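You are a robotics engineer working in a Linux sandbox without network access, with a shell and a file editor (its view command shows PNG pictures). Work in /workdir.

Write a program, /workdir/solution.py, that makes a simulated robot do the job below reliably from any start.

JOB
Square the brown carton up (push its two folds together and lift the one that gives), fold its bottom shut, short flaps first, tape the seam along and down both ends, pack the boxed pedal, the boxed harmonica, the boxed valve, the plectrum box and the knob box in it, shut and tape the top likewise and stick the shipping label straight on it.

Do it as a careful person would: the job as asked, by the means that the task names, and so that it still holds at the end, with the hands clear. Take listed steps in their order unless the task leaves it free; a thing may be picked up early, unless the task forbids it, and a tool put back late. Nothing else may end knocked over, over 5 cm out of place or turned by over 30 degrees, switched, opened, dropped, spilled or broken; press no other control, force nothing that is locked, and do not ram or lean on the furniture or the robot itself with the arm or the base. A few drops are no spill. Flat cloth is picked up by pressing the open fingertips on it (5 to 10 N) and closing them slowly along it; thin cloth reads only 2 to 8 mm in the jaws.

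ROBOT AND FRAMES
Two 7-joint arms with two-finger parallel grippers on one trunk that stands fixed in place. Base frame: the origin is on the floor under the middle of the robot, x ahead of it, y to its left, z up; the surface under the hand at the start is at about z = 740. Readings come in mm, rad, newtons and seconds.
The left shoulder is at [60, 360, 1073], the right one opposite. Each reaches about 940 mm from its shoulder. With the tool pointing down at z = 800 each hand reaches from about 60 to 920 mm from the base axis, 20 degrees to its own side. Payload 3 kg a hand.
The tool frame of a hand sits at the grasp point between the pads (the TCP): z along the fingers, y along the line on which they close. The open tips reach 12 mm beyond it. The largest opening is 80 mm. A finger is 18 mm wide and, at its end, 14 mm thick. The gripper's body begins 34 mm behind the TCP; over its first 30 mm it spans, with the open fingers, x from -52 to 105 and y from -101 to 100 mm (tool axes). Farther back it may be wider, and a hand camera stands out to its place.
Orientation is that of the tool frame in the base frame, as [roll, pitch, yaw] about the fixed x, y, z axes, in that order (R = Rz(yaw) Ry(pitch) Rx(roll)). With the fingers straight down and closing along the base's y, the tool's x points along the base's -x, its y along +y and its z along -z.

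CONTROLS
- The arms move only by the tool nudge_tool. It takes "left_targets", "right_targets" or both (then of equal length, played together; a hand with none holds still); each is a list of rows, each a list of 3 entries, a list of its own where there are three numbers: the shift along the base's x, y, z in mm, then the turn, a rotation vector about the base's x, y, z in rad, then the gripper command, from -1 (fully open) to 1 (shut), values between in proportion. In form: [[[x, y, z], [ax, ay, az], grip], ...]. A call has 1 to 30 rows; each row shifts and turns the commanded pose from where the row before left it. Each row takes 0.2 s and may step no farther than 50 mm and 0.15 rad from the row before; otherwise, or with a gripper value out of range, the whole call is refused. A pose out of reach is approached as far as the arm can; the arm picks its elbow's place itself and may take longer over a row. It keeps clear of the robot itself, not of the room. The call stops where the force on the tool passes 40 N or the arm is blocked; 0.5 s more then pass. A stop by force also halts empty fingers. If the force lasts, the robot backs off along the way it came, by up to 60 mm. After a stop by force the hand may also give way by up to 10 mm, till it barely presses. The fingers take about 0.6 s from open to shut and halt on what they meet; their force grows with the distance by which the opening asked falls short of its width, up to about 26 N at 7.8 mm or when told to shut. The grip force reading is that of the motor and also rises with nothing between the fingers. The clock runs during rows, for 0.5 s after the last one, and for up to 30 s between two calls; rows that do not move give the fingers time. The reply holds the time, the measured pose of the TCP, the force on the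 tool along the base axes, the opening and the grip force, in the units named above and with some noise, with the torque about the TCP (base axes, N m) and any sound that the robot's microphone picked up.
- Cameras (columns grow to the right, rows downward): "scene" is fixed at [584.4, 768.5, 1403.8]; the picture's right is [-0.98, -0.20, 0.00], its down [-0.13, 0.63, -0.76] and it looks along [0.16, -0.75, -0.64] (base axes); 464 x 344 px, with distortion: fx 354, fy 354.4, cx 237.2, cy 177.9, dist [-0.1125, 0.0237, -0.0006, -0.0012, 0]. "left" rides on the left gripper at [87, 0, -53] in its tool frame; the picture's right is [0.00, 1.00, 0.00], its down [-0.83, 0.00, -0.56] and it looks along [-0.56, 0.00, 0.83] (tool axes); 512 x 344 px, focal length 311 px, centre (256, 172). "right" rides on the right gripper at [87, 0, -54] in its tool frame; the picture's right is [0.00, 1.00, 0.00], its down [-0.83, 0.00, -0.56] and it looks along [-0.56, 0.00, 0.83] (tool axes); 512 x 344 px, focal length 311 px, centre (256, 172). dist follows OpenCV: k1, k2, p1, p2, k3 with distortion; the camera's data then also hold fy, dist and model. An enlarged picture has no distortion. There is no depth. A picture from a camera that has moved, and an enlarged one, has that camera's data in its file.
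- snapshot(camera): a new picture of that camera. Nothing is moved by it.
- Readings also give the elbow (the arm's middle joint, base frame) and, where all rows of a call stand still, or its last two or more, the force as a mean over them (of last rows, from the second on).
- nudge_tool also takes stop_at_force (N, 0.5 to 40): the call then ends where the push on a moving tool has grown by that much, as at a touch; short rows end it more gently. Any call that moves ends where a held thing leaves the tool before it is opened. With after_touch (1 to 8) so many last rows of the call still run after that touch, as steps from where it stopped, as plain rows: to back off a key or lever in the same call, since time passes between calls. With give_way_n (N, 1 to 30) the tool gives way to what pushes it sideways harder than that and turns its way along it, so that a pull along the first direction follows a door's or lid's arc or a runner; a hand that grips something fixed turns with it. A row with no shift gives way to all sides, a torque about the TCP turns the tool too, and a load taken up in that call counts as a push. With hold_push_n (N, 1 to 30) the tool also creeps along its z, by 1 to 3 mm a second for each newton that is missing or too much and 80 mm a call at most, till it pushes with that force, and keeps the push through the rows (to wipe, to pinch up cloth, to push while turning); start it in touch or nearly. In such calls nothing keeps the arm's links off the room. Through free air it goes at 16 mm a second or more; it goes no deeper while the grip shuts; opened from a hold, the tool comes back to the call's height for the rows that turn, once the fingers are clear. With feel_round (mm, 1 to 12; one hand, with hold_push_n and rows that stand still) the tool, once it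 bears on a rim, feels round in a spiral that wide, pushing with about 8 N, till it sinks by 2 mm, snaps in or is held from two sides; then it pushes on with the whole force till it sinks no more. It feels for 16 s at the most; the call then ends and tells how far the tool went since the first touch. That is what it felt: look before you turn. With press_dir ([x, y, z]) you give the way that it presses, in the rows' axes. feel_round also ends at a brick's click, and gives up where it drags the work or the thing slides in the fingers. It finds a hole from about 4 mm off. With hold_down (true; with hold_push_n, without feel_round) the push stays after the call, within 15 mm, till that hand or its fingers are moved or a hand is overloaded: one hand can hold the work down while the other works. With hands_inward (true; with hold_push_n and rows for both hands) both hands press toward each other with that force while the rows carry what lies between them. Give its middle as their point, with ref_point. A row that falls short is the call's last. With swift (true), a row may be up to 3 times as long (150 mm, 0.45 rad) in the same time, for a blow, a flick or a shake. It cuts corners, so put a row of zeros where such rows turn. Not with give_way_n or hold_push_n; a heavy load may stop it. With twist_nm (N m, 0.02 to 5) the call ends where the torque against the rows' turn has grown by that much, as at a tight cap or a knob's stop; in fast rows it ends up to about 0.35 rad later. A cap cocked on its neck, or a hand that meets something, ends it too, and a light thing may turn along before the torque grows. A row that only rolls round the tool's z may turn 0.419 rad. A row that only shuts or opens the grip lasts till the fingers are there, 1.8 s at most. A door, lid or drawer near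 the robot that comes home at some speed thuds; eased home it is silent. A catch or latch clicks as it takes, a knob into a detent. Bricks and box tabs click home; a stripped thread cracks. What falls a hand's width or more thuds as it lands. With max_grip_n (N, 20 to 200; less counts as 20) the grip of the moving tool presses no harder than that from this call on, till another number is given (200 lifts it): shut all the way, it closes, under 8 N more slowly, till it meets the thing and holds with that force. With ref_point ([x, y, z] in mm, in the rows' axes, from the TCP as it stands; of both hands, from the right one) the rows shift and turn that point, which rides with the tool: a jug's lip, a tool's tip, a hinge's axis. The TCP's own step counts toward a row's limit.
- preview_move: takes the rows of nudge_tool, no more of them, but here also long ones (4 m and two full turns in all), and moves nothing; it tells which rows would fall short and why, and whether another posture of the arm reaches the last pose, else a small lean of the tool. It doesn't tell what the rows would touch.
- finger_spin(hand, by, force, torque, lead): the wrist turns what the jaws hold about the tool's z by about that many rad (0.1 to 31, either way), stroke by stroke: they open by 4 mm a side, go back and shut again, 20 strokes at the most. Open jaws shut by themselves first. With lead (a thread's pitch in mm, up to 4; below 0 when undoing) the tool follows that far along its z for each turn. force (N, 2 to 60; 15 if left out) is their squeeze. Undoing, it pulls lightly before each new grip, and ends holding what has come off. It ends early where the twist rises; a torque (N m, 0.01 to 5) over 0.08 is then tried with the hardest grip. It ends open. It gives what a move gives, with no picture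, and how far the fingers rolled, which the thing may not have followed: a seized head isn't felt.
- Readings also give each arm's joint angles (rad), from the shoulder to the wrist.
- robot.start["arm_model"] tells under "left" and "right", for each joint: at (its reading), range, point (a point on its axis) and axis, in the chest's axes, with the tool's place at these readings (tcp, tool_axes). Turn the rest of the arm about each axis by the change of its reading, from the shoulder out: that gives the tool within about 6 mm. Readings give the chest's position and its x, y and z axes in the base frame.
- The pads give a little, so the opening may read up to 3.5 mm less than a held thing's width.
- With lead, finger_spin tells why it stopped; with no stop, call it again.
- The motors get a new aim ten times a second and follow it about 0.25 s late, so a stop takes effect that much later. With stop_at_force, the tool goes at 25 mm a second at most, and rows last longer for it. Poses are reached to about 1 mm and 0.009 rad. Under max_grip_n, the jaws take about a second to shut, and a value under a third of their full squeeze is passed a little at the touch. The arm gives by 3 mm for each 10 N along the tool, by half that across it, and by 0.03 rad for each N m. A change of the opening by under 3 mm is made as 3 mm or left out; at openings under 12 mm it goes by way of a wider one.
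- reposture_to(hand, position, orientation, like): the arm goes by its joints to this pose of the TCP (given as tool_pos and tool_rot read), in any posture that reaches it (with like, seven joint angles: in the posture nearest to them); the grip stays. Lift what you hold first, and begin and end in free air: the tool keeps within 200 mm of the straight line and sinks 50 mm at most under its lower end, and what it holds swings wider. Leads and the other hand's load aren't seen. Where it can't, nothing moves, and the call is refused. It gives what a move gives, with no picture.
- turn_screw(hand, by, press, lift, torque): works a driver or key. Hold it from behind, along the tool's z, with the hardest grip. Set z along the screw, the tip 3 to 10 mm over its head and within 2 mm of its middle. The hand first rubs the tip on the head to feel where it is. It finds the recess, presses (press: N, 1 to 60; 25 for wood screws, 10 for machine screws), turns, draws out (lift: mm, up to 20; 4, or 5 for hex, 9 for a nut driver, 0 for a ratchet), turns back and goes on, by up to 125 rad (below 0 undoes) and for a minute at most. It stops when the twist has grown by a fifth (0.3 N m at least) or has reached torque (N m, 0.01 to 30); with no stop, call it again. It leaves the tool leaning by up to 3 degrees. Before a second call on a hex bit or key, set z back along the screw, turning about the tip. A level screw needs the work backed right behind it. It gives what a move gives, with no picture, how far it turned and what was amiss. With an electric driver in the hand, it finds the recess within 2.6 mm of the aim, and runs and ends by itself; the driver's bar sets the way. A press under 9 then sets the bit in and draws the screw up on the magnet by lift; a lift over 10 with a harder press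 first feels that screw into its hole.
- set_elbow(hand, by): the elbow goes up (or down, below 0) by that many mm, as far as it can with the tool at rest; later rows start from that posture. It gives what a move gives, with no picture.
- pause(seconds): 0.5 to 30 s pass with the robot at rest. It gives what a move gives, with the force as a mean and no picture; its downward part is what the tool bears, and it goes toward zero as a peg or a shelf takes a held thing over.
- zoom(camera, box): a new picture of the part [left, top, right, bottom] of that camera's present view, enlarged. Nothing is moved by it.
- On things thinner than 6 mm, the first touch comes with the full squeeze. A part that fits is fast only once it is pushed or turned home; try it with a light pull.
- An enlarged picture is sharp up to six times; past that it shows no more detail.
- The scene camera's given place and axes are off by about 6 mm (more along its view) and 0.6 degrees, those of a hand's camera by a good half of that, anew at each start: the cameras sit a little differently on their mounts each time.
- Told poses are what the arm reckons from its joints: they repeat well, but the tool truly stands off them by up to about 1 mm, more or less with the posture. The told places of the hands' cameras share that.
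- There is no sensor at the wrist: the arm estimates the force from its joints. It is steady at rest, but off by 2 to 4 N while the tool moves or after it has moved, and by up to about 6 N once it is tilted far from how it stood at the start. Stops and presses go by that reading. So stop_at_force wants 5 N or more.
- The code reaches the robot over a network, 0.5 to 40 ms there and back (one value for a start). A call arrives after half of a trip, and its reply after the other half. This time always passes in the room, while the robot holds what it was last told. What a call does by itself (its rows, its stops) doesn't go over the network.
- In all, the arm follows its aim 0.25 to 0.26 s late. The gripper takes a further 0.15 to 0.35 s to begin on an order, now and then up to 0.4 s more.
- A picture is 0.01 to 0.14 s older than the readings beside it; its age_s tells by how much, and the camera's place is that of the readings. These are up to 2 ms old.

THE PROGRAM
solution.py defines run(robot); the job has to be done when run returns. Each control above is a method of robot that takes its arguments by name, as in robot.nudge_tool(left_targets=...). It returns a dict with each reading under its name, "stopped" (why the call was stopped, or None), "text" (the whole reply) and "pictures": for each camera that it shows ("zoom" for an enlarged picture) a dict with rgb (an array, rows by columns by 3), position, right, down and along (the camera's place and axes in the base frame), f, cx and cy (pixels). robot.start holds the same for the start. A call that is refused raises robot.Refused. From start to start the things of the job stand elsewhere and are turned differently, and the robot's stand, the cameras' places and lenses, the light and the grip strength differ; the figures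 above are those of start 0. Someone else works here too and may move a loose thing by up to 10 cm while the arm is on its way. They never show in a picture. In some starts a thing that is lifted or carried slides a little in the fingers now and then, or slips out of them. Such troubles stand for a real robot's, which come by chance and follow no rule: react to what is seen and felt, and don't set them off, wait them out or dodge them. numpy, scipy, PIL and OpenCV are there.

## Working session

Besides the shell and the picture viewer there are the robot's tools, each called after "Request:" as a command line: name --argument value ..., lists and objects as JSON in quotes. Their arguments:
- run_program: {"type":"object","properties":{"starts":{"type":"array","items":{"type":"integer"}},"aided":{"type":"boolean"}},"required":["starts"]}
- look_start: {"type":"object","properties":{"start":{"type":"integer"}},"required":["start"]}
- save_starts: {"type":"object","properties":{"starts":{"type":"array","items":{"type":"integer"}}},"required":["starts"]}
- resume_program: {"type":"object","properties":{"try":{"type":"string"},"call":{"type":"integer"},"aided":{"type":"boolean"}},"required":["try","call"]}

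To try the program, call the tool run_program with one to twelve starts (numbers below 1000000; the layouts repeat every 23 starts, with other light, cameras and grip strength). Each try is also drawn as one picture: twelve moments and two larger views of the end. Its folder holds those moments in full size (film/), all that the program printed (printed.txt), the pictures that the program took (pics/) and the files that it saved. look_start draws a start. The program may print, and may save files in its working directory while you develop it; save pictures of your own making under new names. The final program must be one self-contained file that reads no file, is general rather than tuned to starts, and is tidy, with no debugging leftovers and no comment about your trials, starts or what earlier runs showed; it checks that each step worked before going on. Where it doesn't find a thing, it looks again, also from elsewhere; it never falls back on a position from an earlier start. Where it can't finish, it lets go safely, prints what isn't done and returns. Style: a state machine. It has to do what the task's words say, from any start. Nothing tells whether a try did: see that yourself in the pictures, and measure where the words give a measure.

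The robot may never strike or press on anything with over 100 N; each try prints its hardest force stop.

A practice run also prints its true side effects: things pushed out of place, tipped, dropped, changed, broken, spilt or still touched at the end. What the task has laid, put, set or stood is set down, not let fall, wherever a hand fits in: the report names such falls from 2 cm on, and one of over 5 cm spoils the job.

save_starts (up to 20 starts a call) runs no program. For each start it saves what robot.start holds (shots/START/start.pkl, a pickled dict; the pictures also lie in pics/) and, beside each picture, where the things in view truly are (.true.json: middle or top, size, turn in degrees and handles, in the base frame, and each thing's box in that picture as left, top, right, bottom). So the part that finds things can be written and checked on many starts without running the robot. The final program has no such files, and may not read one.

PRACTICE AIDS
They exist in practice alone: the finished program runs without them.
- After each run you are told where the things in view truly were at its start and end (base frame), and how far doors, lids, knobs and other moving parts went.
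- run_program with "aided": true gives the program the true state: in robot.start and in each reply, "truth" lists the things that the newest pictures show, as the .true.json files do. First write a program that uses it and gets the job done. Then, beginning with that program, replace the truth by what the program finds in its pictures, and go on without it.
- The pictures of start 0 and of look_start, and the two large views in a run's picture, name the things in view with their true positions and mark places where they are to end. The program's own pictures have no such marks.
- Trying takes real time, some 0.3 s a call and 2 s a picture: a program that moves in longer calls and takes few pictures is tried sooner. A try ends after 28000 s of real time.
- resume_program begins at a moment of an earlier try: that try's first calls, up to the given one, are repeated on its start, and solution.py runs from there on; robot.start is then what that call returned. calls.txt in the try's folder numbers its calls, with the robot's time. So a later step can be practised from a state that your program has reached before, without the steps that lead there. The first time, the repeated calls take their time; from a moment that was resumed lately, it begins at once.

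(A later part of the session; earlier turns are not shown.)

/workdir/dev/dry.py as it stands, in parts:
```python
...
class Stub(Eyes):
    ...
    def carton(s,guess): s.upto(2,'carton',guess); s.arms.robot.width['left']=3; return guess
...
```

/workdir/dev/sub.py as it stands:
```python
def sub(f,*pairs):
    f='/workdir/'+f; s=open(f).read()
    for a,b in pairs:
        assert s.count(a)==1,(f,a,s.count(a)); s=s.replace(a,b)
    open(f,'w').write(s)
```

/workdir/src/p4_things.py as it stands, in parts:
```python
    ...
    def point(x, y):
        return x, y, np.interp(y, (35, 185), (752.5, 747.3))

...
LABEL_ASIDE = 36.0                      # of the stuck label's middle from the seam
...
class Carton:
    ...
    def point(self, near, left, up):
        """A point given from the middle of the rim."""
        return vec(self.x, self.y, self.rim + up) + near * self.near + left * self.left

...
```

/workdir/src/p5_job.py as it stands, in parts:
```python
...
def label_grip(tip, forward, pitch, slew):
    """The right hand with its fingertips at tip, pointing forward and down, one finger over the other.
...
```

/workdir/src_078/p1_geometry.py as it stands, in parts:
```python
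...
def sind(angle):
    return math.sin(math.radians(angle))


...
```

Request:
run_program --starts '[110,111,67,25,36,40]' --aided true

```text
start 110: the program ran to its end; ended at 215 s after 95 calls; force stops 0; side effects: none; picture: runs/085_start110/film.png
truly, at the start (base frame, mm): brown carton middle [722.0, 60.0, 742.0], turned -96.0 degrees; boxed pedal middle [824.0, 299.0, 764.0], turned -88.0 degrees; brown carton inside top [678.0, 65.0, 818.0], turned -96.0 degrees; boxed harmonica middle [744.0, 296.0, 757.0], turned -88.0 degrees; boxed valve middle [674.0, 294.0, 759.0], turned -88.0 degrees; plectrum box middle [603.0, 334.0, 756.0], turned -88.0 degrees; knob box middle [605.0, 250.0, 758.0], turned -88.0 degrees; shipping label middle [778.0, -458.0, 815.0], turned -75.0 degrees; brown carton back bottom flap middle [618.0, -79.0, 751.0], turned to 0.0 degrees (shut 90.0, open 0.0); brown carton back wall middle [706.0, -89.0, 751.0], turned to 178.0 degrees (shut 90.0, open 0.0); goods board middle [714.0, 295.0, 744.0], turned -88.0 degrees; red tape gun middle [727.0, -288.0, 769.0], turned 1.0 degrees; brown carton back top flap middle [794.0, -98.0, 751.0], turned to 0.0 degrees (shut 90.0, open 0.0); brown carton left bottom flap middle [642.0, 104.0, 748.0], turned to 0.0 degrees (shut 90.0, open 0.0); brown carton front bottom flap middle [634.0, 70.0, 742.0], turned to 0.0 degrees (shut 90.0, open 0.0); brown carton left wall middle [726.0, 95.0, 748.0], turned to 2.0 degrees (shut 90.0, open 0.0)
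truly, at the end (base frame, mm): brown carton middle [665.0, 56.0, 742.0], turned -90.0 degrees; boxed pedal middle [824.0, 299.0, 764.0], turned -88.0 degrees; brown carton inside top [620.0, 56.0, 818.0], turned -90.0 degrees; boxed harmonica middle [744.0, 296.0, 757.0], turned -88.0 degrees; boxed valve middle [674.0, 294.0, 759.0], turned -88.0 degrees; shipping label middle [629.0, -64.0, 809.0], turned -97.0 degrees; brown carton left bottom flap middle [580.0, 98.0, 776.0], turned to 0.0 degrees (shut 90.0, open 0.0); brown carton left wall middle [665.0, 98.0, 776.0], turned to 24.1 degrees (shut 90.0, open 0.0); brown carton back bottom flap middle [576.0, -81.0, 806.0], turned to 0.6 degrees (shut 90.0, open 0.0); brown carton front bottom flap middle [576.0, 56.0, 742.0], turned to 0.1 degrees (shut 90.0, open 0.0); brown carton back wall middle [665.0, -81.0, 807.0], turned to 155.9 degrees (shut 90.0, open 0.0); brown carton left top flap middle [750.0, 98.0, 776.0], turned to 0.0 degrees (shut 90.0, open 0.0); brown carton right bottom flap middle [580.0, -124.0, 772.0], turned to -0.2 degrees (shut 90.0, open 0.0); brown carton back top flap middle [753.0, -81.0, 807.0], turned to 0.0 degrees (shut 90.0, open 0.0); brown carton right wall middle [665.0, -124.0, 773.0], turned to 24.1 degrees (shut 90.0, open 0.0); brown carton front top flap middle [754.0, 56.0, 742.0], turned to 0.1 degrees (shut 90.0, open 0.0)
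truly, parts that move: brown carton back bottom flap turns from 90 (shut) to 0 (open) degrees: 0 at the start, 0 to 0.8 on the way, 0.6 at the end; brown carton back wall turns from 90 (shut) to 0 (open) degrees: 178 at the start, 118.9 to 178 on the way, 155.9 at the end; brown carton back top flap turns from 90 (shut) to 0 (open) degrees: 0 at the start, 0 to 0 on the way, 0 at the end; brown carton left bottom flap turns from 90 (shut) to 0 (open) degrees: 0 at the start, 0 to 0 on the way, 0 at the end; brown carton front bottom flap turns from 90 (shut) to 0 (open) degrees: 0 at the start, 0 to 0.1 on the way, 0.1 at the end; brown carton left wall turns from 90 (shut) to 0 (open) degrees: 2 at the start, 2 to 61.2 on the way, 24.1 at the end; brown carton front top flap turns from 90 (shut) to 0 (open) degrees: 0 at the start, 0 to 0.1 on the way, 0.1 at the end; brown carton left top flap turns from 90 (shut) to 0 (open) degrees: 0 at the start, 0 to 0 on the way, 0 at the end
slew 33.226175970690434 wanted [634.8393 -59.4058 749.8   ] [628.0, -74.0, 753.0] -97.0 flat [668.0377 -15.1374   0.8618] [663.7895 -16.1679   0.1998]
Carton(x=np.float64(665.433371110911), y=np.float64(-13.28481949558925), yaw=np.float64(-0.3442902252150956), stance='lying', flaps=(0, 0, 0, 0), skew=np.float64(64.89560683398308))

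start 111: the program ran to its end; ended at 156 s after 73 calls; force stops 0; side effects: none; picture: runs/085_start111/film.png
truly, at the start (base frame, mm): brown carton middle [728.0, 106.0, 742.0], turned -93.0 degrees; boxed pedal middle [837.0, 327.0, 764.0], turned -99.0 degrees; brown carton inside top [683.0, 108.0, 818.0], turned -93.0 degrees; boxed harmonica middle [758.0, 340.0, 757.0], turned -99.0 degrees; boxed valve middle [689.0, 351.0, 759.0], turned -99.0 degrees; plectrum box middle [626.0, 404.0, 756.0], turned -99.0 degrees; knob box middle [613.0, 321.0, 758.0], turned -99.0 degrees; shipping label middle [817.0, -418.0, 815.0], turned -68.0 degrees; brown carton back bottom flap middle [630.0, -39.0, 751.0], turned to 0.0 degrees (shut 90.0, open 0.0); brown carton right bottom flap middle [632.0, -74.0, 744.0], turned to -0.0 degrees (shut 90.0, open 0.0); goods board middle [728.0, 345.0, 744.0], turned -99.0 degrees; brown carton back wall middle [719.0, -44.0, 751.0], turned to 178.0 degrees (shut 90.0, open 0.0); brown carton right wall middle [717.0, -79.0, 744.0], turned to 2.0 degrees (shut 90.0, open 0.0); brown carton left bottom flap middle [645.0, 146.0, 748.0], turned to 0.0 degrees (shut 90.0, open 0.0); brown carton front bottom flap middle [639.0, 111.0, 742.0], turned to 0.0 degrees (shut 90.0, open 0.0); red tape gun middle [770.0, -240.0, 769.0], turned 0.0 degrees
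truly, at the end (base frame, mm): boxed pedal middle [837.0, 327.0, 764.0], turned -99.0 degrees; brown carton inside top [669.0, 106.0, 819.0], turned -90.0 degrees; boxed harmonica middle [758.0, 340.0, 757.0], turned -99.0 degrees; boxed valve middle [689.0, 351.0, 759.0], turned -99.0 degrees; plectrum box middle [626.0, 404.0, 756.0], turned -99.0 degrees; knob box middle [613.0, 321.0, 758.0], turned -99.0 degrees; shipping label middle [682.0, -25.0, 753.0], turned -97.0 degrees; cress seedling middle [550.0, -620.0, 913.0], turned 80.0 degrees; brown carton back bottom flap middle [625.0, -44.0, 751.0], turned to 0.6 degrees (shut 90.0, open 0.0); brown carton front bottom flap middle [625.0, 106.0, 742.0], turned to 0.1 degrees (shut 90.0, open 0.0); brown carton left bottom flap middle [628.0, 141.0, 748.0], turned to 0.0 degrees (shut 90.0, open 0.0); brown carton back wall middle [714.0, -44.0, 751.0], turned to 178.0 degrees (shut 90.0, open 0.0); brown carton right bottom flap middle [630.0, -79.0, 744.0], turned to -0.1 degrees (shut 90.0, open 0.0); brown carton left wall middle [713.0, 141.0, 748.0], turned to 2.0 degrees (shut 90.0, open 0.0); brown carton right wall middle [715.0, -79.0, 744.0], turned to 2.0 degrees (shut 90.0, open 0.0); brown carton back top flap middle [803.0, -43.0, 751.0], turned to 0.0 degrees (shut 90.0, open 0.0)
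truly, parts that move: brown carton back bottom flap turns from 90 (shut) to 0 (open) degrees: 0 at the start, 0 to 0.6 on the way, 0.6 at the end; brown carton right bottom flap turns from 90 (shut) to 0 (open) degrees: -0 at the start, -0.1 to -0 on the way, -0.1 at the end; brown carton back wall turns from 90 (shut) to 0 (open) degrees: 178 at the start, 178 to 178 on the way, 178 at the end; brown carton right wall turns from 90 (shut) to 0 (open) degrees: 2 at the start, 2 to 2 on the way, 2 at the end; brown carton left bottom flap turns from 90 (shut) to 0 (open) degrees: 0 at the start, 0 to 0 on the way, 0 at the end; brown carton front bottom flap turns from 90 (shut) to 0 (open) degrees: 0 at the start, 0 to 0.1 on the way, 0.1 at the end; kitchen scale tare button slides from 0 (shut) to 2 (open) mm: -0 at the start, -0 to -0 on the way, -0 at the end; brown carton left wall turns from 90 (shut) to 0 (open) degrees: 2 at the start, 2 to 2 on the way, 2 at the end
slew 36.0 wanted [684.0487 -13.6637 749.8   ] [682.0, -25.0, 753.0] -97.0 flat [714.663   30.6047   0.3882] [713.4497  31.5521   0.5882]

start 67: the program ran to its end; ended at 163 s after 70 calls; force stops 0; side effects: none; picture: runs/085_start67/film.png
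truly, at the start (base frame, mm): brown carton middle [691.0, -43.0, 742.0], turned -76.0 degrees; boxed pedal middle [842.0, 182.0, 764.0], turned -90.0 degrees; brown carton inside top [647.0, -54.0, 818.0], turned -76.0 degrees; boxed harmonica middle [762.0, 182.0, 757.0], turned -90.0 degrees; boxed valve middle [692.0, 183.0, 759.0], turned -90.0 degrees; plectrum box middle [622.0, 226.0, 756.0], turned -90.0 degrees; knob box middle [621.0, 142.0, 758.0], turned -90.0 degrees; shipping label middle [752.0, -567.0, 815.0], turned -77.0 degrees; brown carton back bottom flap middle [640.0, -210.0, 751.0], turned to 0.0 degrees (shut 90.0, open 0.0); brown carton back wall middle [727.0, -188.0, 751.0], turned to 178.0 degrees (shut 90.0, open 0.0); brown carton front bottom flap middle [604.0, -64.0, 742.0], turned to 0.0 degrees (shut 90.0, open 0.0); brown carton left bottom flap middle [600.0, -29.0, 748.0], turned to 0.0 degrees (shut 90.0, open 0.0); brown carton left wall middle [682.0, -9.0, 748.0], turned to 2.0 degrees (shut 90.0, open 0.0); brown carton back top flap middle [813.0, -167.0, 751.0], turned to 0.0 degrees (shut 90.0, open 0.0); red tape gun middle [727.0, -390.0, 769.0], turned -6.0 degrees; brown carton front top flap middle [777.0, -21.0, 742.0], turned to 0.0 degrees (shut 90.0, open 0.0)
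truly, at the end (base frame, mm): brown carton middle [667.0, -47.0, 742.0], turned -89.0 degrees; boxed pedal middle [842.0, 182.0, 764.0], turned -90.0 degrees; brown carton inside top [622.0, -48.0, 818.0], turned -89.0 degrees; boxed harmonica middle [762.0, 182.0, 757.0], turned -90.0 degrees; boxed valve middle [692.0, 183.0, 759.0], turned -90.0 degrees; plectrum box middle [622.0, 226.0, 756.0], turned -90.0 degrees; knob box middle [621.0, 142.0, 758.0], turned -90.0 degrees; shipping label middle [636.0, -178.0, 753.0], turned -96.0 degrees; brown carton back bottom flap middle [581.0, -199.0, 751.0], turned to 0.5 degrees (shut 90.0, open 0.0); brown carton front bottom flap middle [578.0, -49.0, 742.0], turned to 0.1 degrees (shut 90.0, open 0.0); brown carton left bottom flap middle [581.0, -14.0, 748.0], turned to 0.0 degrees (shut 90.0, open 0.0); brown carton back wall middle [670.0, -197.0, 751.0], turned to 178.0 degrees (shut 90.0, open 0.0); brown carton right bottom flap middle [585.0, -234.0, 744.0], turned to -0.1 degrees (shut 90.0, open 0.0); brown carton left wall middle [666.0, -12.0, 748.0], turned to 2.0 degrees (shut 90.0, open 0.0); brown carton right wall middle [670.0, -232.0, 744.0], turned to 2.0 degrees (shut 90.0, open 0.0); red tape gun middle [727.0, -390.0, 769.0], turned -6.0 degrees
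truly, parts that move: brown carton back bottom flap turns from 90 (shut) to 0 (open) degrees: 0 at the start, 0 to 0.5 on the way, 0.5 at the end; brown carton back wall turns from 90 (shut) to 0 (open) degrees: 178 at the start, 178 to 178 on the way, 178 at the end; brown carton front bottom flap turns from 90 (shut) to 0 (open) degrees: 0 at the start, 0 to 0.1 on the way, 0.1 at the end; brown carton left bottom flap turns from 90 (shut) to 0 (open) degrees: 0 at the start, 0 to 0 on the way, 0 at the end; brown carton left wall turns from 90 (shut) to 0 (open) degrees: 2 at the start, 2 to 2 on the way, 2 at the end; brown carton back top flap turns from 90 (shut) to 0 (open) degrees: 0 at the start, 0 to 0 on the way, 0 at the end; brown carton front top flap turns from 90 (shut) to 0 (open) degrees: 0 at the start, 0 to 0 on the way, 0 at the end; kitchen scale tare button slides from 0 (shut) to 2 (open) mm: -0 at the start, -0 to -0 on the way, -0 at the end
slew 31.949470208512462 wanted [ 633.3774 -166.4289  749.8   ] [636.0, -178.0, 753.0] -96.0 flat [ 664.9897 -122.1606    0.188 ] [ 668.0426 -120.3613    1.3635]

start 25: the program ran to its end; ended at 155 s after 69 calls; force stops 0; side effects: none; picture: runs/085_start25/film.png
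truly, at the start (base frame, mm): brown carton middle [693.0, 17.0, 742.0], turned -94.0 degrees; boxed pedal middle [816.0, 240.0, 764.0], turned -92.0 degrees; brown carton inside top [648.0, 20.0, 818.0], turned -94.0 degrees; boxed harmonica middle [736.0, 242.0, 757.0], turned -92.0 degrees; boxed valve middle [666.0, 244.0, 759.0], turned -92.0 degrees; plectrum box middle [597.0, 288.0, 756.0], turned -92.0 degrees; knob box middle [595.0, 204.0, 758.0], turned -92.0 degrees; shipping label middle [707.0, -494.0, 815.0], turned -104.0 degrees; brown carton back bottom flap middle [593.0, -126.0, 751.0], turned to 0.0 degrees (shut 90.0, open 0.0); brown carton back wall middle [681.0, -132.0, 751.0], turned to 178.0 degrees (shut 90.0, open 0.0); brown carton front bottom flap middle [604.0, 24.0, 742.0], turned to 0.0 degrees (shut 90.0, open 0.0); brown carton back top flap middle [770.0, -139.0, 751.0], turned to 0.0 degrees (shut 90.0, open 0.0); brown carton left bottom flap middle [610.0, 58.0, 748.0], turned to 0.0 degrees (shut 90.0, open 0.0); red tape gun middle [685.0, -330.0, 769.0], turned 3.0 degrees; goods board middle [706.0, 243.0, 744.0], turned -92.0 degrees; brown carton left wall middle [695.0, 52.0, 748.0], turned to 2.0 degrees (shut 90.0, open 0.0)
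truly, at the end (base frame, mm): brown carton middle [667.0, 12.0, 742.0], turned -88.0 degrees; boxed pedal middle [816.0, 240.0, 764.0], turned -92.0 degrees; brown carton inside top [622.0, 10.0, 819.0], turned -88.0 degrees; boxed harmonica middle [736.0, 242.0, 757.0], turned -92.0 degrees; boxed valve middle [666.0, 244.0, 759.0], turned -92.0 degrees; plectrum box middle [597.0, 288.0, 756.0], turned -92.0 degrees; knob box middle [595.0, 204.0, 758.0], turned -92.0 degrees; shipping label middle [635.0, -116.0, 753.0], turned -96.0 degrees; cress seedling middle [500.0, -720.0, 913.0], turned 80.0 degrees; brown carton back bottom flap middle [583.0, -141.0, 751.0], turned to 0.5 degrees (shut 90.0, open 0.0); brown carton front bottom flap middle [578.0, 9.0, 742.0], turned to 0.1 degrees (shut 90.0, open 0.0); brown carton left bottom flap middle [581.0, 44.0, 748.0], turned to 0.0 degrees (shut 90.0, open 0.0); brown carton back wall middle [672.0, -138.0, 751.0], turned to 178.0 degrees (shut 90.0, open 0.0); brown carton right bottom flap middle [588.0, -176.0, 744.0], turned to -0.1 degrees (shut 90.0, open 0.0); red tape gun middle [685.0, -330.0, 769.0], turned 3.0 degrees; brown carton left wall middle [665.0, 47.0, 748.0], turned to 2.0 degrees (shut 90.0, open 0.0)
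truly, parts that move: brown carton back bottom flap turns from 90 (shut) to 0 (open) degrees: 0 at the start, 0 to 0.5 on the way, 0.5 at the end; brown carton back wall turns from 90 (shut) to 0 (open) degrees: 178 at the start, 178 to 178 on the way, 178 at the end; brown carton front bottom flap turns from 90 (shut) to 0 (open) degrees: 0 at the start, 0 to 0.1 on the way, 0.1 at the end; brown carton back top flap turns from 90 (shut) to 0 (open) degrees: 0 at the start, 0 to 0 on the way, 0 at the end; brown carton left bottom flap turns from 90 (shut) to 0 (open) degrees: 0 at the start, 0 to 0 on the way, 0 at the end; brown carton left wall turns from 90 (shut) to 0 (open) degrees: 2 at the start, 2 to 2 on the way, 2 at the end; kitchen scale tare button slides from 0 (shut) to 2 (open) mm: -0 at the start, -0 to -0 on the way, -0 at the end; brown carton left top flap turns from 90 (shut) to 0 (open) degrees: 0 at the start, 0 to 0 on the way, 0 at the end
slew 20.0 wanted [ 634.3451 -107.1387  749.8   ] [635.0, -116.0, 753.0] -96.0 flat [666.4455 -62.8704   0.9145] [668.9286 -62.2151   1.8571]

start 36: the program ran to its end; ended at 155 s after 69 calls; force stops 0; side effects: none; picture: runs/085_start36/film.png
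truly, at the start (base frame, mm): brown carton middle [734.0, 6.0, 742.0], turned -107.0 degrees; boxed pedal middle [681.0, 239.0, 764.0], turned 97.0 degrees; brown carton inside top [692.0, 19.0, 818.0], turned -107.0 degrees; boxed harmonica middle [760.0, 248.0, 757.0], turned 97.0 degrees; boxed valve middle [830.0, 257.0, 759.0], turned 97.0 degrees; plectrum box middle [904.0, 224.0, 756.0], turned 97.0 degrees; knob box middle [894.0, 307.0, 758.0], turned 97.0 degrees; shipping label middle [704.0, -489.0, 815.0], turned -118.0 degrees; brown carton back wall middle [691.0, -137.0, 751.0], turned to 178.0 degrees (shut 90.0, open 0.0); brown carton back bottom flap middle [606.0, -111.0, 751.0], turned to 0.0 degrees (shut 90.0, open 0.0); brown carton back top flap middle [776.0, -163.0, 751.0], turned to 0.0 degrees (shut 90.0, open 0.0); red tape gun middle [778.0, -335.0, 769.0], turned -1.0 degrees; brown carton front bottom flap middle [649.0, 32.0, 742.0], turned to 0.0 degrees (shut 90.0, open 0.0); brown carton front top flap middle [819.0, -20.0, 742.0], turned to 0.0 degrees (shut 90.0, open 0.0); label feeder middle [727.0, -501.0, 777.0], turned -118.0 degrees; brown carton left wall middle [744.0, 40.0, 748.0], turned to 2.0 degrees (shut 90.0, open 0.0)
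truly, at the end (base frame, mm): boxed pedal middle [681.0, 239.0, 764.0], turned 97.0 degrees; brown carton inside top [670.0, 7.0, 818.0], turned -90.0 degrees; boxed harmonica middle [760.0, 248.0, 757.0], turned 97.0 degrees; boxed valve middle [830.0, 257.0, 759.0], turned 97.0 degrees; plectrum box middle [904.0, 224.0, 756.0], turned 97.0 degrees; knob box middle [894.0, 307.0, 758.0], turned 97.0 degrees; shipping label middle [691.0, -121.0, 753.0], turned -97.0 degrees; cress seedling middle [550.0, -720.0, 913.0], turned 80.0 degrees; brown carton back bottom flap middle [625.0, -143.0, 751.0], turned to 0.4 degrees (shut 90.0, open 0.0); brown carton front bottom flap middle [626.0, 7.0, 742.0], turned to 0.1 degrees (shut 90.0, open 0.0); brown carton left bottom flap middle [630.0, 42.0, 748.0], turned to 0.0 degrees (shut 90.0, open 0.0); brown carton back wall middle [714.0, -143.0, 751.0], turned to 178.0 degrees (shut 90.0, open 0.0); brown carton right bottom flap middle [629.0, -178.0, 744.0], turned to -0.0 degrees (shut 90.0, open 0.0); brown carton left wall middle [715.0, 42.0, 748.0], turned to 2.0 degrees (shut 90.0, open 0.0); label feeder middle [726.0, -501.0, 777.0], turned -118.0 degrees; brown carton right wall middle [714.0, -178.0, 744.0], turned to 2.0 degrees (shut 90.0, open 0.0)
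truly, parts that move: brown carton back wall turns from 90 (shut) to 0 (open) degrees: 178 at the start, 178 to 178 on the way, 178 at the end; brown carton back bottom flap turns from 90 (shut) to 0 (open) degrees: 0 at the start, 0 to 0.4 on the way, 0.4 at the end; brown carton back top flap turns from 90 (shut) to 0 (open) degrees: 0 at the start, 0 to 0 on the way, 0 at the end; brown carton front bottom flap turns from 90 (shut) to 0 (open) degrees: 0 at the start, 0 to 0.1 on the way, 0.1 at the end; brown carton front top flap turns from 90 (shut) to 0 (open) degrees: 0 at the start, 0 to 0.1 on the way, 0.1 at the end; brown carton left wall turns from 90 (shut) to 0 (open) degrees: 2 at the start, 2 to 2 on the way, 2 at the end; brown carton left bottom flap turns from 90 (shut) to 0 (open) degrees: 0 at the start, 0 to 0 on the way, 0 at the end; brown carton left top flap turns from 90 (shut) to 0 (open) degrees: 0 at the start, 0 to 0 on the way, 0 at the end
slew 20.0 wanted [ 685.2344 -114.7092  749.8   ] [691.0, -121.0, 753.0] -97.0 flat [714.9002 -70.4408  -0.604 ] [713.8444 -69.1215  -0.5155]

start 40: the program ran to its end; ended at 153 s after 71 calls; force stops 0; side effects: none; picture: runs/085_start40/film.png
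truly, at the start (base frame, mm): brown carton middle [700.0, 20.0, 742.0], turned -90.0 degrees; boxed pedal middle [824.0, 274.0, 764.0], turned -89.0 degrees; brown carton inside top [655.0, 20.0, 818.0], turned -90.0 degrees; boxed harmonica middle [744.0, 273.0, 757.0], turned -89.0 degrees; boxed valve middle [674.0, 273.0, 759.0], turned -89.0 degrees; plectrum box middle [604.0, 314.0, 756.0], turned -89.0 degrees; knob box middle [604.0, 230.0, 758.0], turned -89.0 degrees; shipping label middle [724.0, -500.0, 815.0], turned -90.0 degrees; brown carton back bottom flap middle [611.0, -130.0, 751.0], turned to 0.0 degrees (shut 90.0, open 0.0); brown carton back wall middle [700.0, -130.0, 751.0], turned to 178.0 degrees (shut 90.0, open 0.0); brown carton front bottom flap middle [611.0, 20.0, 742.0], turned to 0.0 degrees (shut 90.0, open 0.0); brown carton left bottom flap middle [615.0, 55.0, 748.0], turned to 0.0 degrees (shut 90.0, open 0.0); goods board middle [714.0, 273.0, 744.0], turned -89.0 degrees; brown carton back top flap middle [789.0, -130.0, 751.0], turned to 0.0 degrees (shut 90.0, open 0.0); brown carton left wall middle [700.0, 55.0, 748.0], turned to 2.0 degrees (shut 90.0, open 0.0); red tape gun middle [720.0, -340.0, 769.0], turned 0.0 degrees
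truly, at the end (base frame, mm): boxed pedal middle [824.0, 274.0, 764.0], turned -89.0 degrees; brown carton inside top [620.0, 20.0, 818.0], turned -89.0 degrees; boxed harmonica middle [744.0, 273.0, 757.0], turned -89.0 degrees; boxed valve middle [674.0, 273.0, 759.0], turned -89.0 degrees; plectrum box middle [604.0, 314.0, 756.0], turned -89.0 degrees; knob box middle [604.0, 230.0, 758.0], turned -89.0 degrees; shipping label middle [637.0, -106.0, 753.0], turned -96.0 degrees; brown carton back bottom flap middle [579.0, -131.0, 751.0], turned to 0.5 degrees (shut 90.0, open 0.0); brown carton front bottom flap middle [576.0, 18.0, 742.0], turned to 0.1 degrees (shut 90.0, open 0.0); brown carton left bottom flap middle [579.0, 54.0, 748.0], turned to 0.0 degrees (shut 90.0, open 0.0); brown carton back wall middle [668.0, -129.0, 751.0], turned to 178.0 degrees (shut 90.0, open 0.0); brown carton right bottom flap middle [584.0, -166.0, 744.0], turned to -0.1 degrees (shut 90.0, open 0.0); brown carton left wall middle [664.0, 56.0, 748.0], turned to 2.0 degrees (shut 90.0, open 0.0); brown carton right wall middle [669.0, -165.0, 744.0], turned to 2.0 degrees (shut 90.0, open 0.0); label feeder middle [750.0, -500.0, 777.0], turned -90.0 degrees; red tape gun middle [720.0, -340.0, 769.0], turned 0.0 degrees
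truly, parts that move: brown carton back bottom flap turns from 90 (shut) to 0 (open) degrees: 0 at the start, 0 to 0.5 on the way, 0.5 at the end; brown carton back wall turns from 90 (shut) to 0 (open) degrees: 178 at the start, 178 to 178 on the way, 178 at the end; brown carton front bottom flap turns from 90 (shut) to 0 (open) degrees: 0 at the start, 0 to 0.1 on the way, 0.1 at the end; brown carton left bottom flap turns from 90 (shut) to 0 (open) degrees: 0 at the start, 0 to 0 on the way, 0 at the end; brown carton back top flap turns from 90 (shut) to 0 (open) degrees: 0 at the start, 0 to 0 on the way, 0 at the end; brown carton left wall turns from 90 (shut) to 0 (open) degrees: 2 at the start, 2 to 2 on the way, 2 at the end; brown carton left top flap turns from 90 (shut) to 0 (open) degrees: 0 at the start, 0 to 0 on the way, 0 at the end; brown carton front top flap turns from 90 (shut) to 0 (open) degrees: 0 at the start, 0 to 0 on the way, 0 at the end
slew 20.140158975981112 wanted [636.33   -98.5778 749.8   ] [637.0, -106.0, 753.0] -96.0 flat [667.7499 -54.3094   0.2736] [667.5804 -53.6773   1.0791]
```

```bash
cd /workdir; for s in 110 111 67 25 36 40; do echo "== $s $(grep slew runs/085_start$s/printed.txt | cut -c1-170)"; grep "take_label:" runs/085_start$s/trace.txt | grep nud | tail -4 | head -2| cut -d' ' -f1,3- | awk '{gsub(/ +/," "); print}' | cut -c1-85; grep "stick_label:" runs/085_start$s/trace.txt | grep " r\[" | grep -v " l\[" | tail -6 | head -4 | cut -d' ' -f1,3- | awk '{gsub(/ +/," "); print}' | sed -E 's/q\[[^]]*\]//' | cut -c1-90; done; grep " square:" runs/085_start110/trace.txt | sed -E 's/q\[[^]]*\]//g' | cut -c1-150
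```

```text
== 110 slew 33.226175970690434 wanted [634.8393 -59.4058 749.8   ] [628.0, -74.0, 753.0] -97.0 flat [668.0377 -15.1374   0.8618] [663.7895 -16.1679   0.1998]
58 take_label:966 nud r[ 739 -452 830] F[-2 0 -2] o66.0 g0 q[-0.17 0.66 0.03 1.85 -2.
59 take_label:967 nud r[ 733 -448 837] F[2 0 0] o0.3 g29 q[-0.16 0.63 0.03 1.88 -2.32
69 stick_label:989 nud r[599 -49 779] F[ 1 -1 1] o14.5 g0  
70 stick_label:990 nud r[603 -49 772] F[-4 -3 14] o14.1 g0  
71 stick_label:991 nud r[570 -46 797] F[ 0 -1 1] o14.5 g0  
72 stick_label:992 nud r[525 -41 849] F[ 0 -1 0] o14.5 g0  
== 111 slew 36.0 wanted [684.0487 -13.6637 749.8   ] [682.0, -25.0, 753.0] -97.0 flat [714.663   30.6047   0.3882] [713.4497  31.5521   0.5882]
55 take_label:966 nud r[ 778 -418 830] F[-3 0 0] o65.9 g0 q[-0.15 0.74 0.07 1.72 -2.3
56 take_label:967 nud r[ 770 -414 837] F[ 6 -4 -2] o0.4 g40 q[-0.15 0.7 0.07 1.76 -2.
65 stick_label:988 nud r[650 -3 781] F[-1 -2 2] o0.4 g40  stopped in row 6 (right hand): t
66 stick_label:989 nud r[650 -3 781] F[-1 -2 2] o14.4 g0  
67 stick_label:990 nud r[654 -2 773] F[-5 -2 10] o14.4 g0  
68 stick_label:991 nud r[621 2 799] F[-1 -1 1] o14.4 g0  
== 67 slew 31.949470208512462 wanted [ 633.3774 -166.4289  749.8   ] [636.0, -178.0, 753.0] -96.0 flat [ 664.9897 -122.1606    0.188 ] [ 668.0426 -120.3613    1.3635]
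52 take_label:966 nud r[ 716 -563 831] F[ 1 1 -2] o66.1 g0 q[-0.3 0.67 -0.02 1.79 -2.
53 take_label:967 nud r[ 708 -559 838] F[ 5 1 -1] o0.3 g30 q[-0.3 0.64 -0.01 1.83 -2.
62 stick_label:988 nud r[ 599 -156 780] F[0 2 1] o0.3 g30  stopped in row 6 (right hand): 
63 stick_label:989 nud r[ 599 -156 780] F[0 1 0] o14.3 g0  
64 stick_label:990 nud r[ 603 -155 773] F[-1 1 11] o13.6 g0  
65 stick_label:991 nud r[ 570 -152 798] F[ 1 1 -1] o14.3 g0  
== 25 slew 20.0 wanted [ 634.3451 -107.1387  749.8   ] [635.0, -116.0, 753.0] -96.0 flat [666.4455 -62.8704   0.9145] [668.9286 -62.2151   1.8571]
51 take_label:966 nud r[ 674 -474 832] F[ 1 -2 4] o65.7 g0 q[ 0.18 0.57 -0.37 2.03 -1
52 take_label:967 nud r[ 669 -469 840] F[ 1 -1 3] o0.4 g30 q[ 0.19 0.54 -0.37 2.06 -1
61 stick_label:988 nud r[598 -98 779] F[-2 -2 12] o0.4 g30  
62 stick_label:989 nud r[598 -98 779] F[ 1 -1 3] o14.4 g0  
63 stick_label:990 nud r[603 -98 774] F[-3 -2 11] o14.1 g0  
64 stick_label:991 nud r[570 -95 799] F[ 0 -1 2] o14.4 g0  
== 36 slew 20.0 wanted [ 685.2344 -114.7092  749.8   ] [691.0, -121.0, 753.0] -97.0 flat [714.9002 -70.4408  -0.604 ] [713.8444 -69.1215  -0.5155]
51 take_label:966 nud r[ 674 -463 832] F[-1 3 0] o66.1 g0 q[ 0.07 0.54 -0.17 2.06 -1.
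52 take_label:967 nud r[ 669 -455 840] F[-1 3 0] o0.3 g38 q[ 0.08 0.51 -0.17 2.08 -1.
61 stick_label:988 nud r[ 649 -106 780] F[-2 3 1] o0.3 g38  stopped in row 6 (right hand):
62 stick_label:989 nud r[ 648 -107 780] F[-1 3 2] o14.5 g0  
63 stick_label:990 nud r[ 652 -106 774] F[-4 2 10] o14.2 g0  
64 stick_label:991 nud r[ 619 -102 799] F[-1 2 0] o14.5 g0  
== 40 slew 20.140158975981112 wanted [636.33   -98.5778 749.8   ] [637.0, -106.0, 753.0] -96.0 flat [667.7499 -54.3094   0.2736] [667.5804 -53.6773   1.0791]
53 take_label:966 nud r[ 687 -491 832] F[ 0 -2 -2] o66.0 g0 q[-0.31 0.57 0.08 1.96 -2
54 take_label:967 nud r[ 681 -488 840] F[ 2 -3 -3] o0.4 g40 q[-0.31 0.54 0.08 2. -2.4
63 stick_label:988 nud r[600 -89 782] F[ 0 -3 0] o0.4 g40  stopped in row 6 (right hand): 
64 stick_label:989 nud r[599 -90 781] F[ 0 -3 -2] o14.4 g0  
65 stick_label:990 nud r[604 -90 774] F[-5 -3 8] o14.2 g0  
66 stick_label:991 nud r[571 -87 799] F[-1 -2 -2] o14.4 g0  
81 179s square:258 nud l[664 184 780] F[-1  0 -1] o40.0 g0  r[ 645 -216  782] F[ 1 -1  0] o0.0 g23  
82 180s square:259 nud l[664 184 755] F[-3  0  0] o40.0 g0  r[ 644 -216  757] F[-2 -2  1] o0.0 g24  
83 183s square:263 nud l[665 177 753] F[ 0 28  3] o40.1 g1  r[ 646 -211  756] F[ -2 -28   2] o0.0 g23  
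84 186s square:266 nud l[665 178 753] F[ 0 29  3] o40.0 g0  r[ 645 -209  777] F[ -1 -27   1] o0.0 g22  
85 190s square:267 nud l[664 180 753] F[-1  7  1] o40.0 g0  r[ 645 -138  881] F[-1 -6  0] o0.0 g22  
86 199s square:268 pau l[664 179 753] F[0 6 3] o40.0 g0  r[ 645 -138  881] F[-1 -6  0] o0.0 g23  
87 202s square:269 nud r[ 645 -221  815] F[-1  1  1] o0.0 g22  
88 203s square:270 nud l[664 200 940] F[-1  2  0] o40.0 g0  r[ 644 -231  940] F[-2  1 -2] o0.0 g22  
```

```bash
cd /workdir && grep -n "LABEL_ASIDE\|self.slew\|def closing\|backed" src/*.py | head -50
```

```text
src/p3_arms.py:20:    def backed(self, distance):
src/p3_arms.py:35:    flange = shoulder(hand) - aim.backed(207).at
src/p3_arms.py:201:        self.move(hand, self.aim[hand].backed(100))
src/p4_things.py:58:LABEL_ASIDE = 36.0                      # of the stuck label's middle from the seam
src/p4_things.py:381:        guess = vec(*carton.point(0, LABEL_ASIDE, 0)[:2], carton.yaw)
src/p5_job.py:96:        self.slew = None                    # of the fingers on the label
src/p5_job.py:149:                self.arms.move(hand, aim.backed(15), aim.backed(15).moved(60 * Z), step=15, strict=False)
src/p5_job.py:542:        arms.move("right", behind.backed(110), replace(behind.backed(60), opening=80), step=30)
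src/p5_job.py:546:        arms.move("right", behind.backed(50), wait=3)
src/p5_job.py:560:        arms.move("right", grip.backed(40), grip.backed(40).moved(80 * Z), step=15)
src/p5_job.py:706:                and all(self.gap(aim.backed(back).outside()) > 4.5 for back in (0, 50, 100)))
src/p5_job.py:710:        high = leaned("right", aim.backed(120))
src/p5_job.py:712:        self.arms.move("right", high, aim.backed(120), aim.backed(back), step=30)
src/p5_job.py:838:        arms.move("left", replace(grip, opening=80).backed(120), replace(grip, opening=80).backed(45), step=30)
src/p5_job.py:841:        arms.move("left", grip.backed(32), wait=4)
src/p5_job.py:860:        self.arms.move("left", grip.backed(45), replace(lid, opening=grip.opening).moved(35 * Z), lid.moved(25 * Z),
src/p5_job.py:948:        arms.move("left", grip.backed(30), replace(aloft(grip), opening=None), step=25)
src/p5_job.py:955:        def closing(opening):
src/p5_job.py:957:            return replace(at_bend.backed(math.sqrt(38 ** 2 - min(opening / 2, 27) ** 2) - 12), opening=opening)
src/p5_job.py:963:        forward, self.slew = rot(Z, self.label[2]) @ X, np.interp(self.label[2], (0, 18), (20, 36))
src/p5_job.py:964:        at_bend = label_grip(vec(*self.label[:2], LABEL_LEVEL) - 19 * forward, forward, 45, self.slew)
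src/p5_job.py:979:            steeper = (self.slew - 20) / 4      # keeps the gripper's body off the carton's edge
src/p5_job.py:980:            return label_grip(carton.point(near + 4.5, LABEL_ASIDE, up + 1.75), -carton.near, pitch + steeper, self.slew)
```

```bash
cd /workdir && sed -n 925,1050p src/p5_job.py && grep -n "def label_grip" -A14 src/*.py && sed -n 365,405p src/p4_things.py
```

```text
            near = np.clip(self.planned_place(item)[0], near - 12, near)
            arms.move("left", self.inside(near, left, arms.aim["left"].at[2] + 3), step=2)
            arms.touch_down("left", self.inside(near, left, 775))
        if arms.pose("left").opening < 15:
            raise Dropped(f"the {item.name} has left the fingers")
        if arms.pose("left").at[2] - hang < bed - 7:
            bed = FLOOR_LEVEL
        arms.grip("left", arms.pose("left").opening + 10)
        self.held = None
        arms.move("left", self.inside(near, left, 875), step=10)
        arms.move("left", over)
        block = Block(carton.point(near, left, bed + size[2] / 2 - carton.rim), rot(Z, carton.yaw), size)
        with contextlib.suppress(Setback):      # others may hide it
            block = self.eyes.goods(item, [block.centre])
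        return self.count_in(item, block) if self.holds(block) else self.pick

    def put_back(self):
        arms, (_, block, grip, _) = self.arms, self.held
        holding = replace(grip, opening=0)
        arms.move("left", Aim(vec(*arms.aim["left"].at[:2], 960)), aloft(grip), holding.moved(25 * Z), step=25)
        arms.move("left", holding.moved(-5 * Z), step=3, stop_at_force=6)
        arms.grip("left", grip.opening)
        self.held, self.places = None, [block.centre]
        arms.move("left", grip.backed(30), replace(aloft(grip), opening=None), step=25)
        return self.spread_long

    # ------------------------------------------------------------------------ label

    def take_label(self):
        """Pinch the label's free end, and peel it off the feeder."""
        def closing(opening):
            """The hand backs away as it shuts, so that the end can swing up without sliding along the lower pad."""
            return replace(at_bend.backed(math.sqrt(38 ** 2 - min(opening / 2, 27) ** 2) - 12), opening=opening)

        arms = self.arms
        self.see_carton()
        arms.park("left")
        self.label = self.eyes.label(self.label, 300)
        forward, self.slew = rot(Z, self.label[2]) @ X, np.interp(self.label[2], (0, 18), (20, 36))
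        at_bend = label_grip(vec(*self.label[:2], LABEL_LEVEL) - 19 * forward, forward, 45, self.slew)
        arms.move("right", closing(66).moved(90 * Z - 50 * forward), closing(66).moved(-50 * forward))
        arms.move("right", closing(66), step=10)
        arms.move("right", *map(closing, (54, 48, 42, 36, 28, 18, 0)), step=1.2, wait=5)
        peeling = (closing(0).moved(up * Z - back * forward) for up, back in ((20, 5), (60, 10), (126, 16)))
        arms.move("right", *peeling, step=6)
        if self.eyes.label_lies_at(self.label):
            raise Setback("the label has stayed on its feeder")
        return self.stick_label

    def stick_label(self):
        """Lay the label down from its far end on, and shear its glue off the finger by pushing on with open jaws."""
        arms, carton = self.arms, self.carton

        def laying(near, up, pitch):
            steeper = (self.slew - 20) / 4      # keeps the gripper's body off the carton's edge
            return label_grip(carton.point(near + 4.5, LABEL_ASIDE, up + 1.75), -carton.near, pitch + steeper, self.slew)

        arms.grip("right", 0)
        arms.reposture("right", laying(45, 1010 - carton.rim, 50).moved(-150 * carton.left),
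                       vec(0, 0.3, 0.5, 2, -1.4, 0.7, 0.2))
        arms.move("right", laying(45, 135, 45), step=25)
        arms.move("right", laying(5, 92, 35), step=10, wait=3)
        arms.move("right", laying(5, 68, 35), laying(14, 56, 40), laying(24, 38, 47), laying(26.5, 24, 56), step=4)
        arms.move("right", laying(27, 16, 59), laying(26.5, 13, 59), step=2, stop_at_force=12)
        arms.grip("right", arms.pose("right").opening + 14)
        arms.move("right", laying(22, 8, 61), step=1.5, stop_at_force=15)
        arms.move("right", laying(30, 19, 59), laying(55, 38, 55), step=3.5)
        arms.move("right", laying(100, 90, 55), step=8)
        arms.park()
        return self.press_label

    def press_label(self):
        arms, carton = self.arms, self.carton
        self.label = self.eyes.stuck_label(carton)
        turn = rot(Z, self.label[2])
        spots = [Aim(placed(vec(along, across, carton.rim + 14), self.label), turn @ pointing(-Y, 8, Y), 0)
                 for along in (44, 0, -44) for across in (20, -20)]
        arms.move("left", spots[0].moved(80 * Z))
        for spot in spots:
            arms.move("left", spot.moved(10 * Z), step=15)
            arms.move("left", spot.moved(-3 * Z), step=3, wait=1, stop_at_force=15)
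            arms.move("left", spot.moved(10 * Z), step=7)
        self.label = self.eyes.stuck_label(carton)
        if abs(wrapped(self.label[2] - carton.yaw, 180)) < 6:
            self.done("stick the label on")
            return self.next_step()
        return None


def run(robot):
    Job(robot).run()
src/p5_job.py:71:def label_grip(tip, forward, pitch, slew):
src/p5_job.py-72-    """The right hand with its fingertips at tip, pointing forward and down, one finger over the other.
src/p5_job.py-73-
src/p5_job.py-74-    It is slewed in the plane of its pads, which lifts its camera over the bench on the right.
src/p5_job.py-75-    """
src/p5_job.py-76-    axes = frame(forward * cosd(pitch) - Z * sind(pitch), x=np.cross(forward, Z)) @ rot(Y, slew)
src/p5_job.py-77-    return Aim(tip - 12 * axes[:, 2], axes)
src/p5_job.py-78-
src/p5_job.py-79-
src/p5_job.py-80-# ---------------------------------------------------------------------------- the job
src/p5_job.py-81-
src/p5_job.py-82-class Job:
src/p5_job.py-83-    """The state machine. Each state is a method that does one step, checks it, and returns the next state."""
src/p5_job.py-84-
src/p5_job.py-85-    TRIES = 4
        """Pose of the label on its feeder; its free end points back along its x."""
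        for further, bearing in ((0, 40), (100, 0), (200, 80)):
            view = self.look("right", vec(*guess[:2], LABEL_LEVEL), distance + further, 18, bearing, 90)
            pose, support = fit_label(view, LABEL_LEVEL, vec(guess[0], guess[1], 0), 140, 50)
            if support > 0.55:
                return pose
        raise Setback("the label is not to be seen on its feeder")

    def label_lies_at(self, pose):
        """Whether the right camera, from where it is, shows the white label on its dark feeder."""
        view = self.snap("right")
        spots = view.project(placed(rectangle(30, 20, LABEL_LEVEL, 5)[:, 0], pose))
        return np.median(view.sample(view.channels[..., 0], spots)) > np.median(view.channels[..., 0]) + 0.45

    def stuck_label(self, carton):
        """Pose of the label on the shut carton."""
        guess = vec(*carton.point(0, LABEL_ASIDE, 0)[:2], carton.yaw)
        for tilt, bearing in ((10, 90), (30, 0)):
            view = self.look("left", vec(*guess[:2], carton.rim), 280, tilt, bearing, -90)
            pose, support = fit_label(view, carton.rim + 2, guess, 48, 25)
            if support > 0.7:
                return pose
        raise Setback("the label is not to be seen on the carton")

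    def carton(self, guess):
        """The opened carton, with the angles of its flaps and corners."""
        def seen_before(carton):
            return any(math.dist((carton.x, carton.y), (other.x, other.y)) < 7 and abs(carton.yaw - other.yaw) < 2.5
                       for other in found)

        middle = vec(guess.x, guess.y, 830 if guess.stance == "lying" else guess.rim - 20)
        found, guesses = [], [guess]
        if min(guess.flaps[2:]) > 30:       # the long flaps are folded, and the tape may or may not hold them
            guesses.append(replace(guess, flaps=AJAR if guess.shut else SHUT))
        for distance, bearing, reach, turn in ((380, 40, 21, 6), (450, 10, 120, 30), (420, 70, 120, 90)):
            views = [self.look("left", middle, distance, 10, 90, -90),
                     self.look("left", middle, distance, 45, bearing, -bearing)]
            fits = [fit_carton(views, trial, reach, turn) for trial in guesses]
            fits += [fit_carton(views, other, 6, 2) for other in found]
            carton, support = max(fits, key=lambda fit: fit[1] + 0.05 * seen_before(fit[0]))
            if support > (0.4 if seen_before(carton) else 0.55):
```

```bash
cd /workdir && python3 - <<'E'
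exec(open('dev/sub.py').read())
sub('src/p5_job.py',("""            return label_grip(carton.point(near + 4.5, LABEL_ASIDE, up + 1.75), -carton.near, pitch + steeper, self.slew)
""","""            left = LABEL_ASIDE + 26 * sind(self.slew)       # the slewed hand has backed off the label's middle line
            return label_grip(carton.point(near + 4.5, left, up + 1.75), -carton.near, pitch + steeper, self.slew)
"""))
E
(timeout 100 python3 dev/dry.py 19 > tmp/dry19.txt 2>&1 &) ; (timeout 100 python3 dev/dry.py 3 > tmp/dry3.txt 2>&1 &) ; sleep 32; tail -25 tmp/dry19.txt; echo; tail -12 tmp/dry3.txt
```

```text
== 3 edge 510 calls 462 pics 101 t 1159 rep 10 flat [665. -23.   0.] align align shift[-28.  12.   0.] -3,10 -17,10 15,10 -2,-12 -2,33 
    overbend overbend:299 l [468.  36. 850.] err 0/0 SW 385 j7 0.00
    overbend overbend:304 left-table 2
    tidy_gun grasp_gun:549 right-handle 3
    tape tape:652 hands 17 wrist/body
    tape tape:661 r [381.  23. 917.] err 0/0 SW 305 j5 0.00
```

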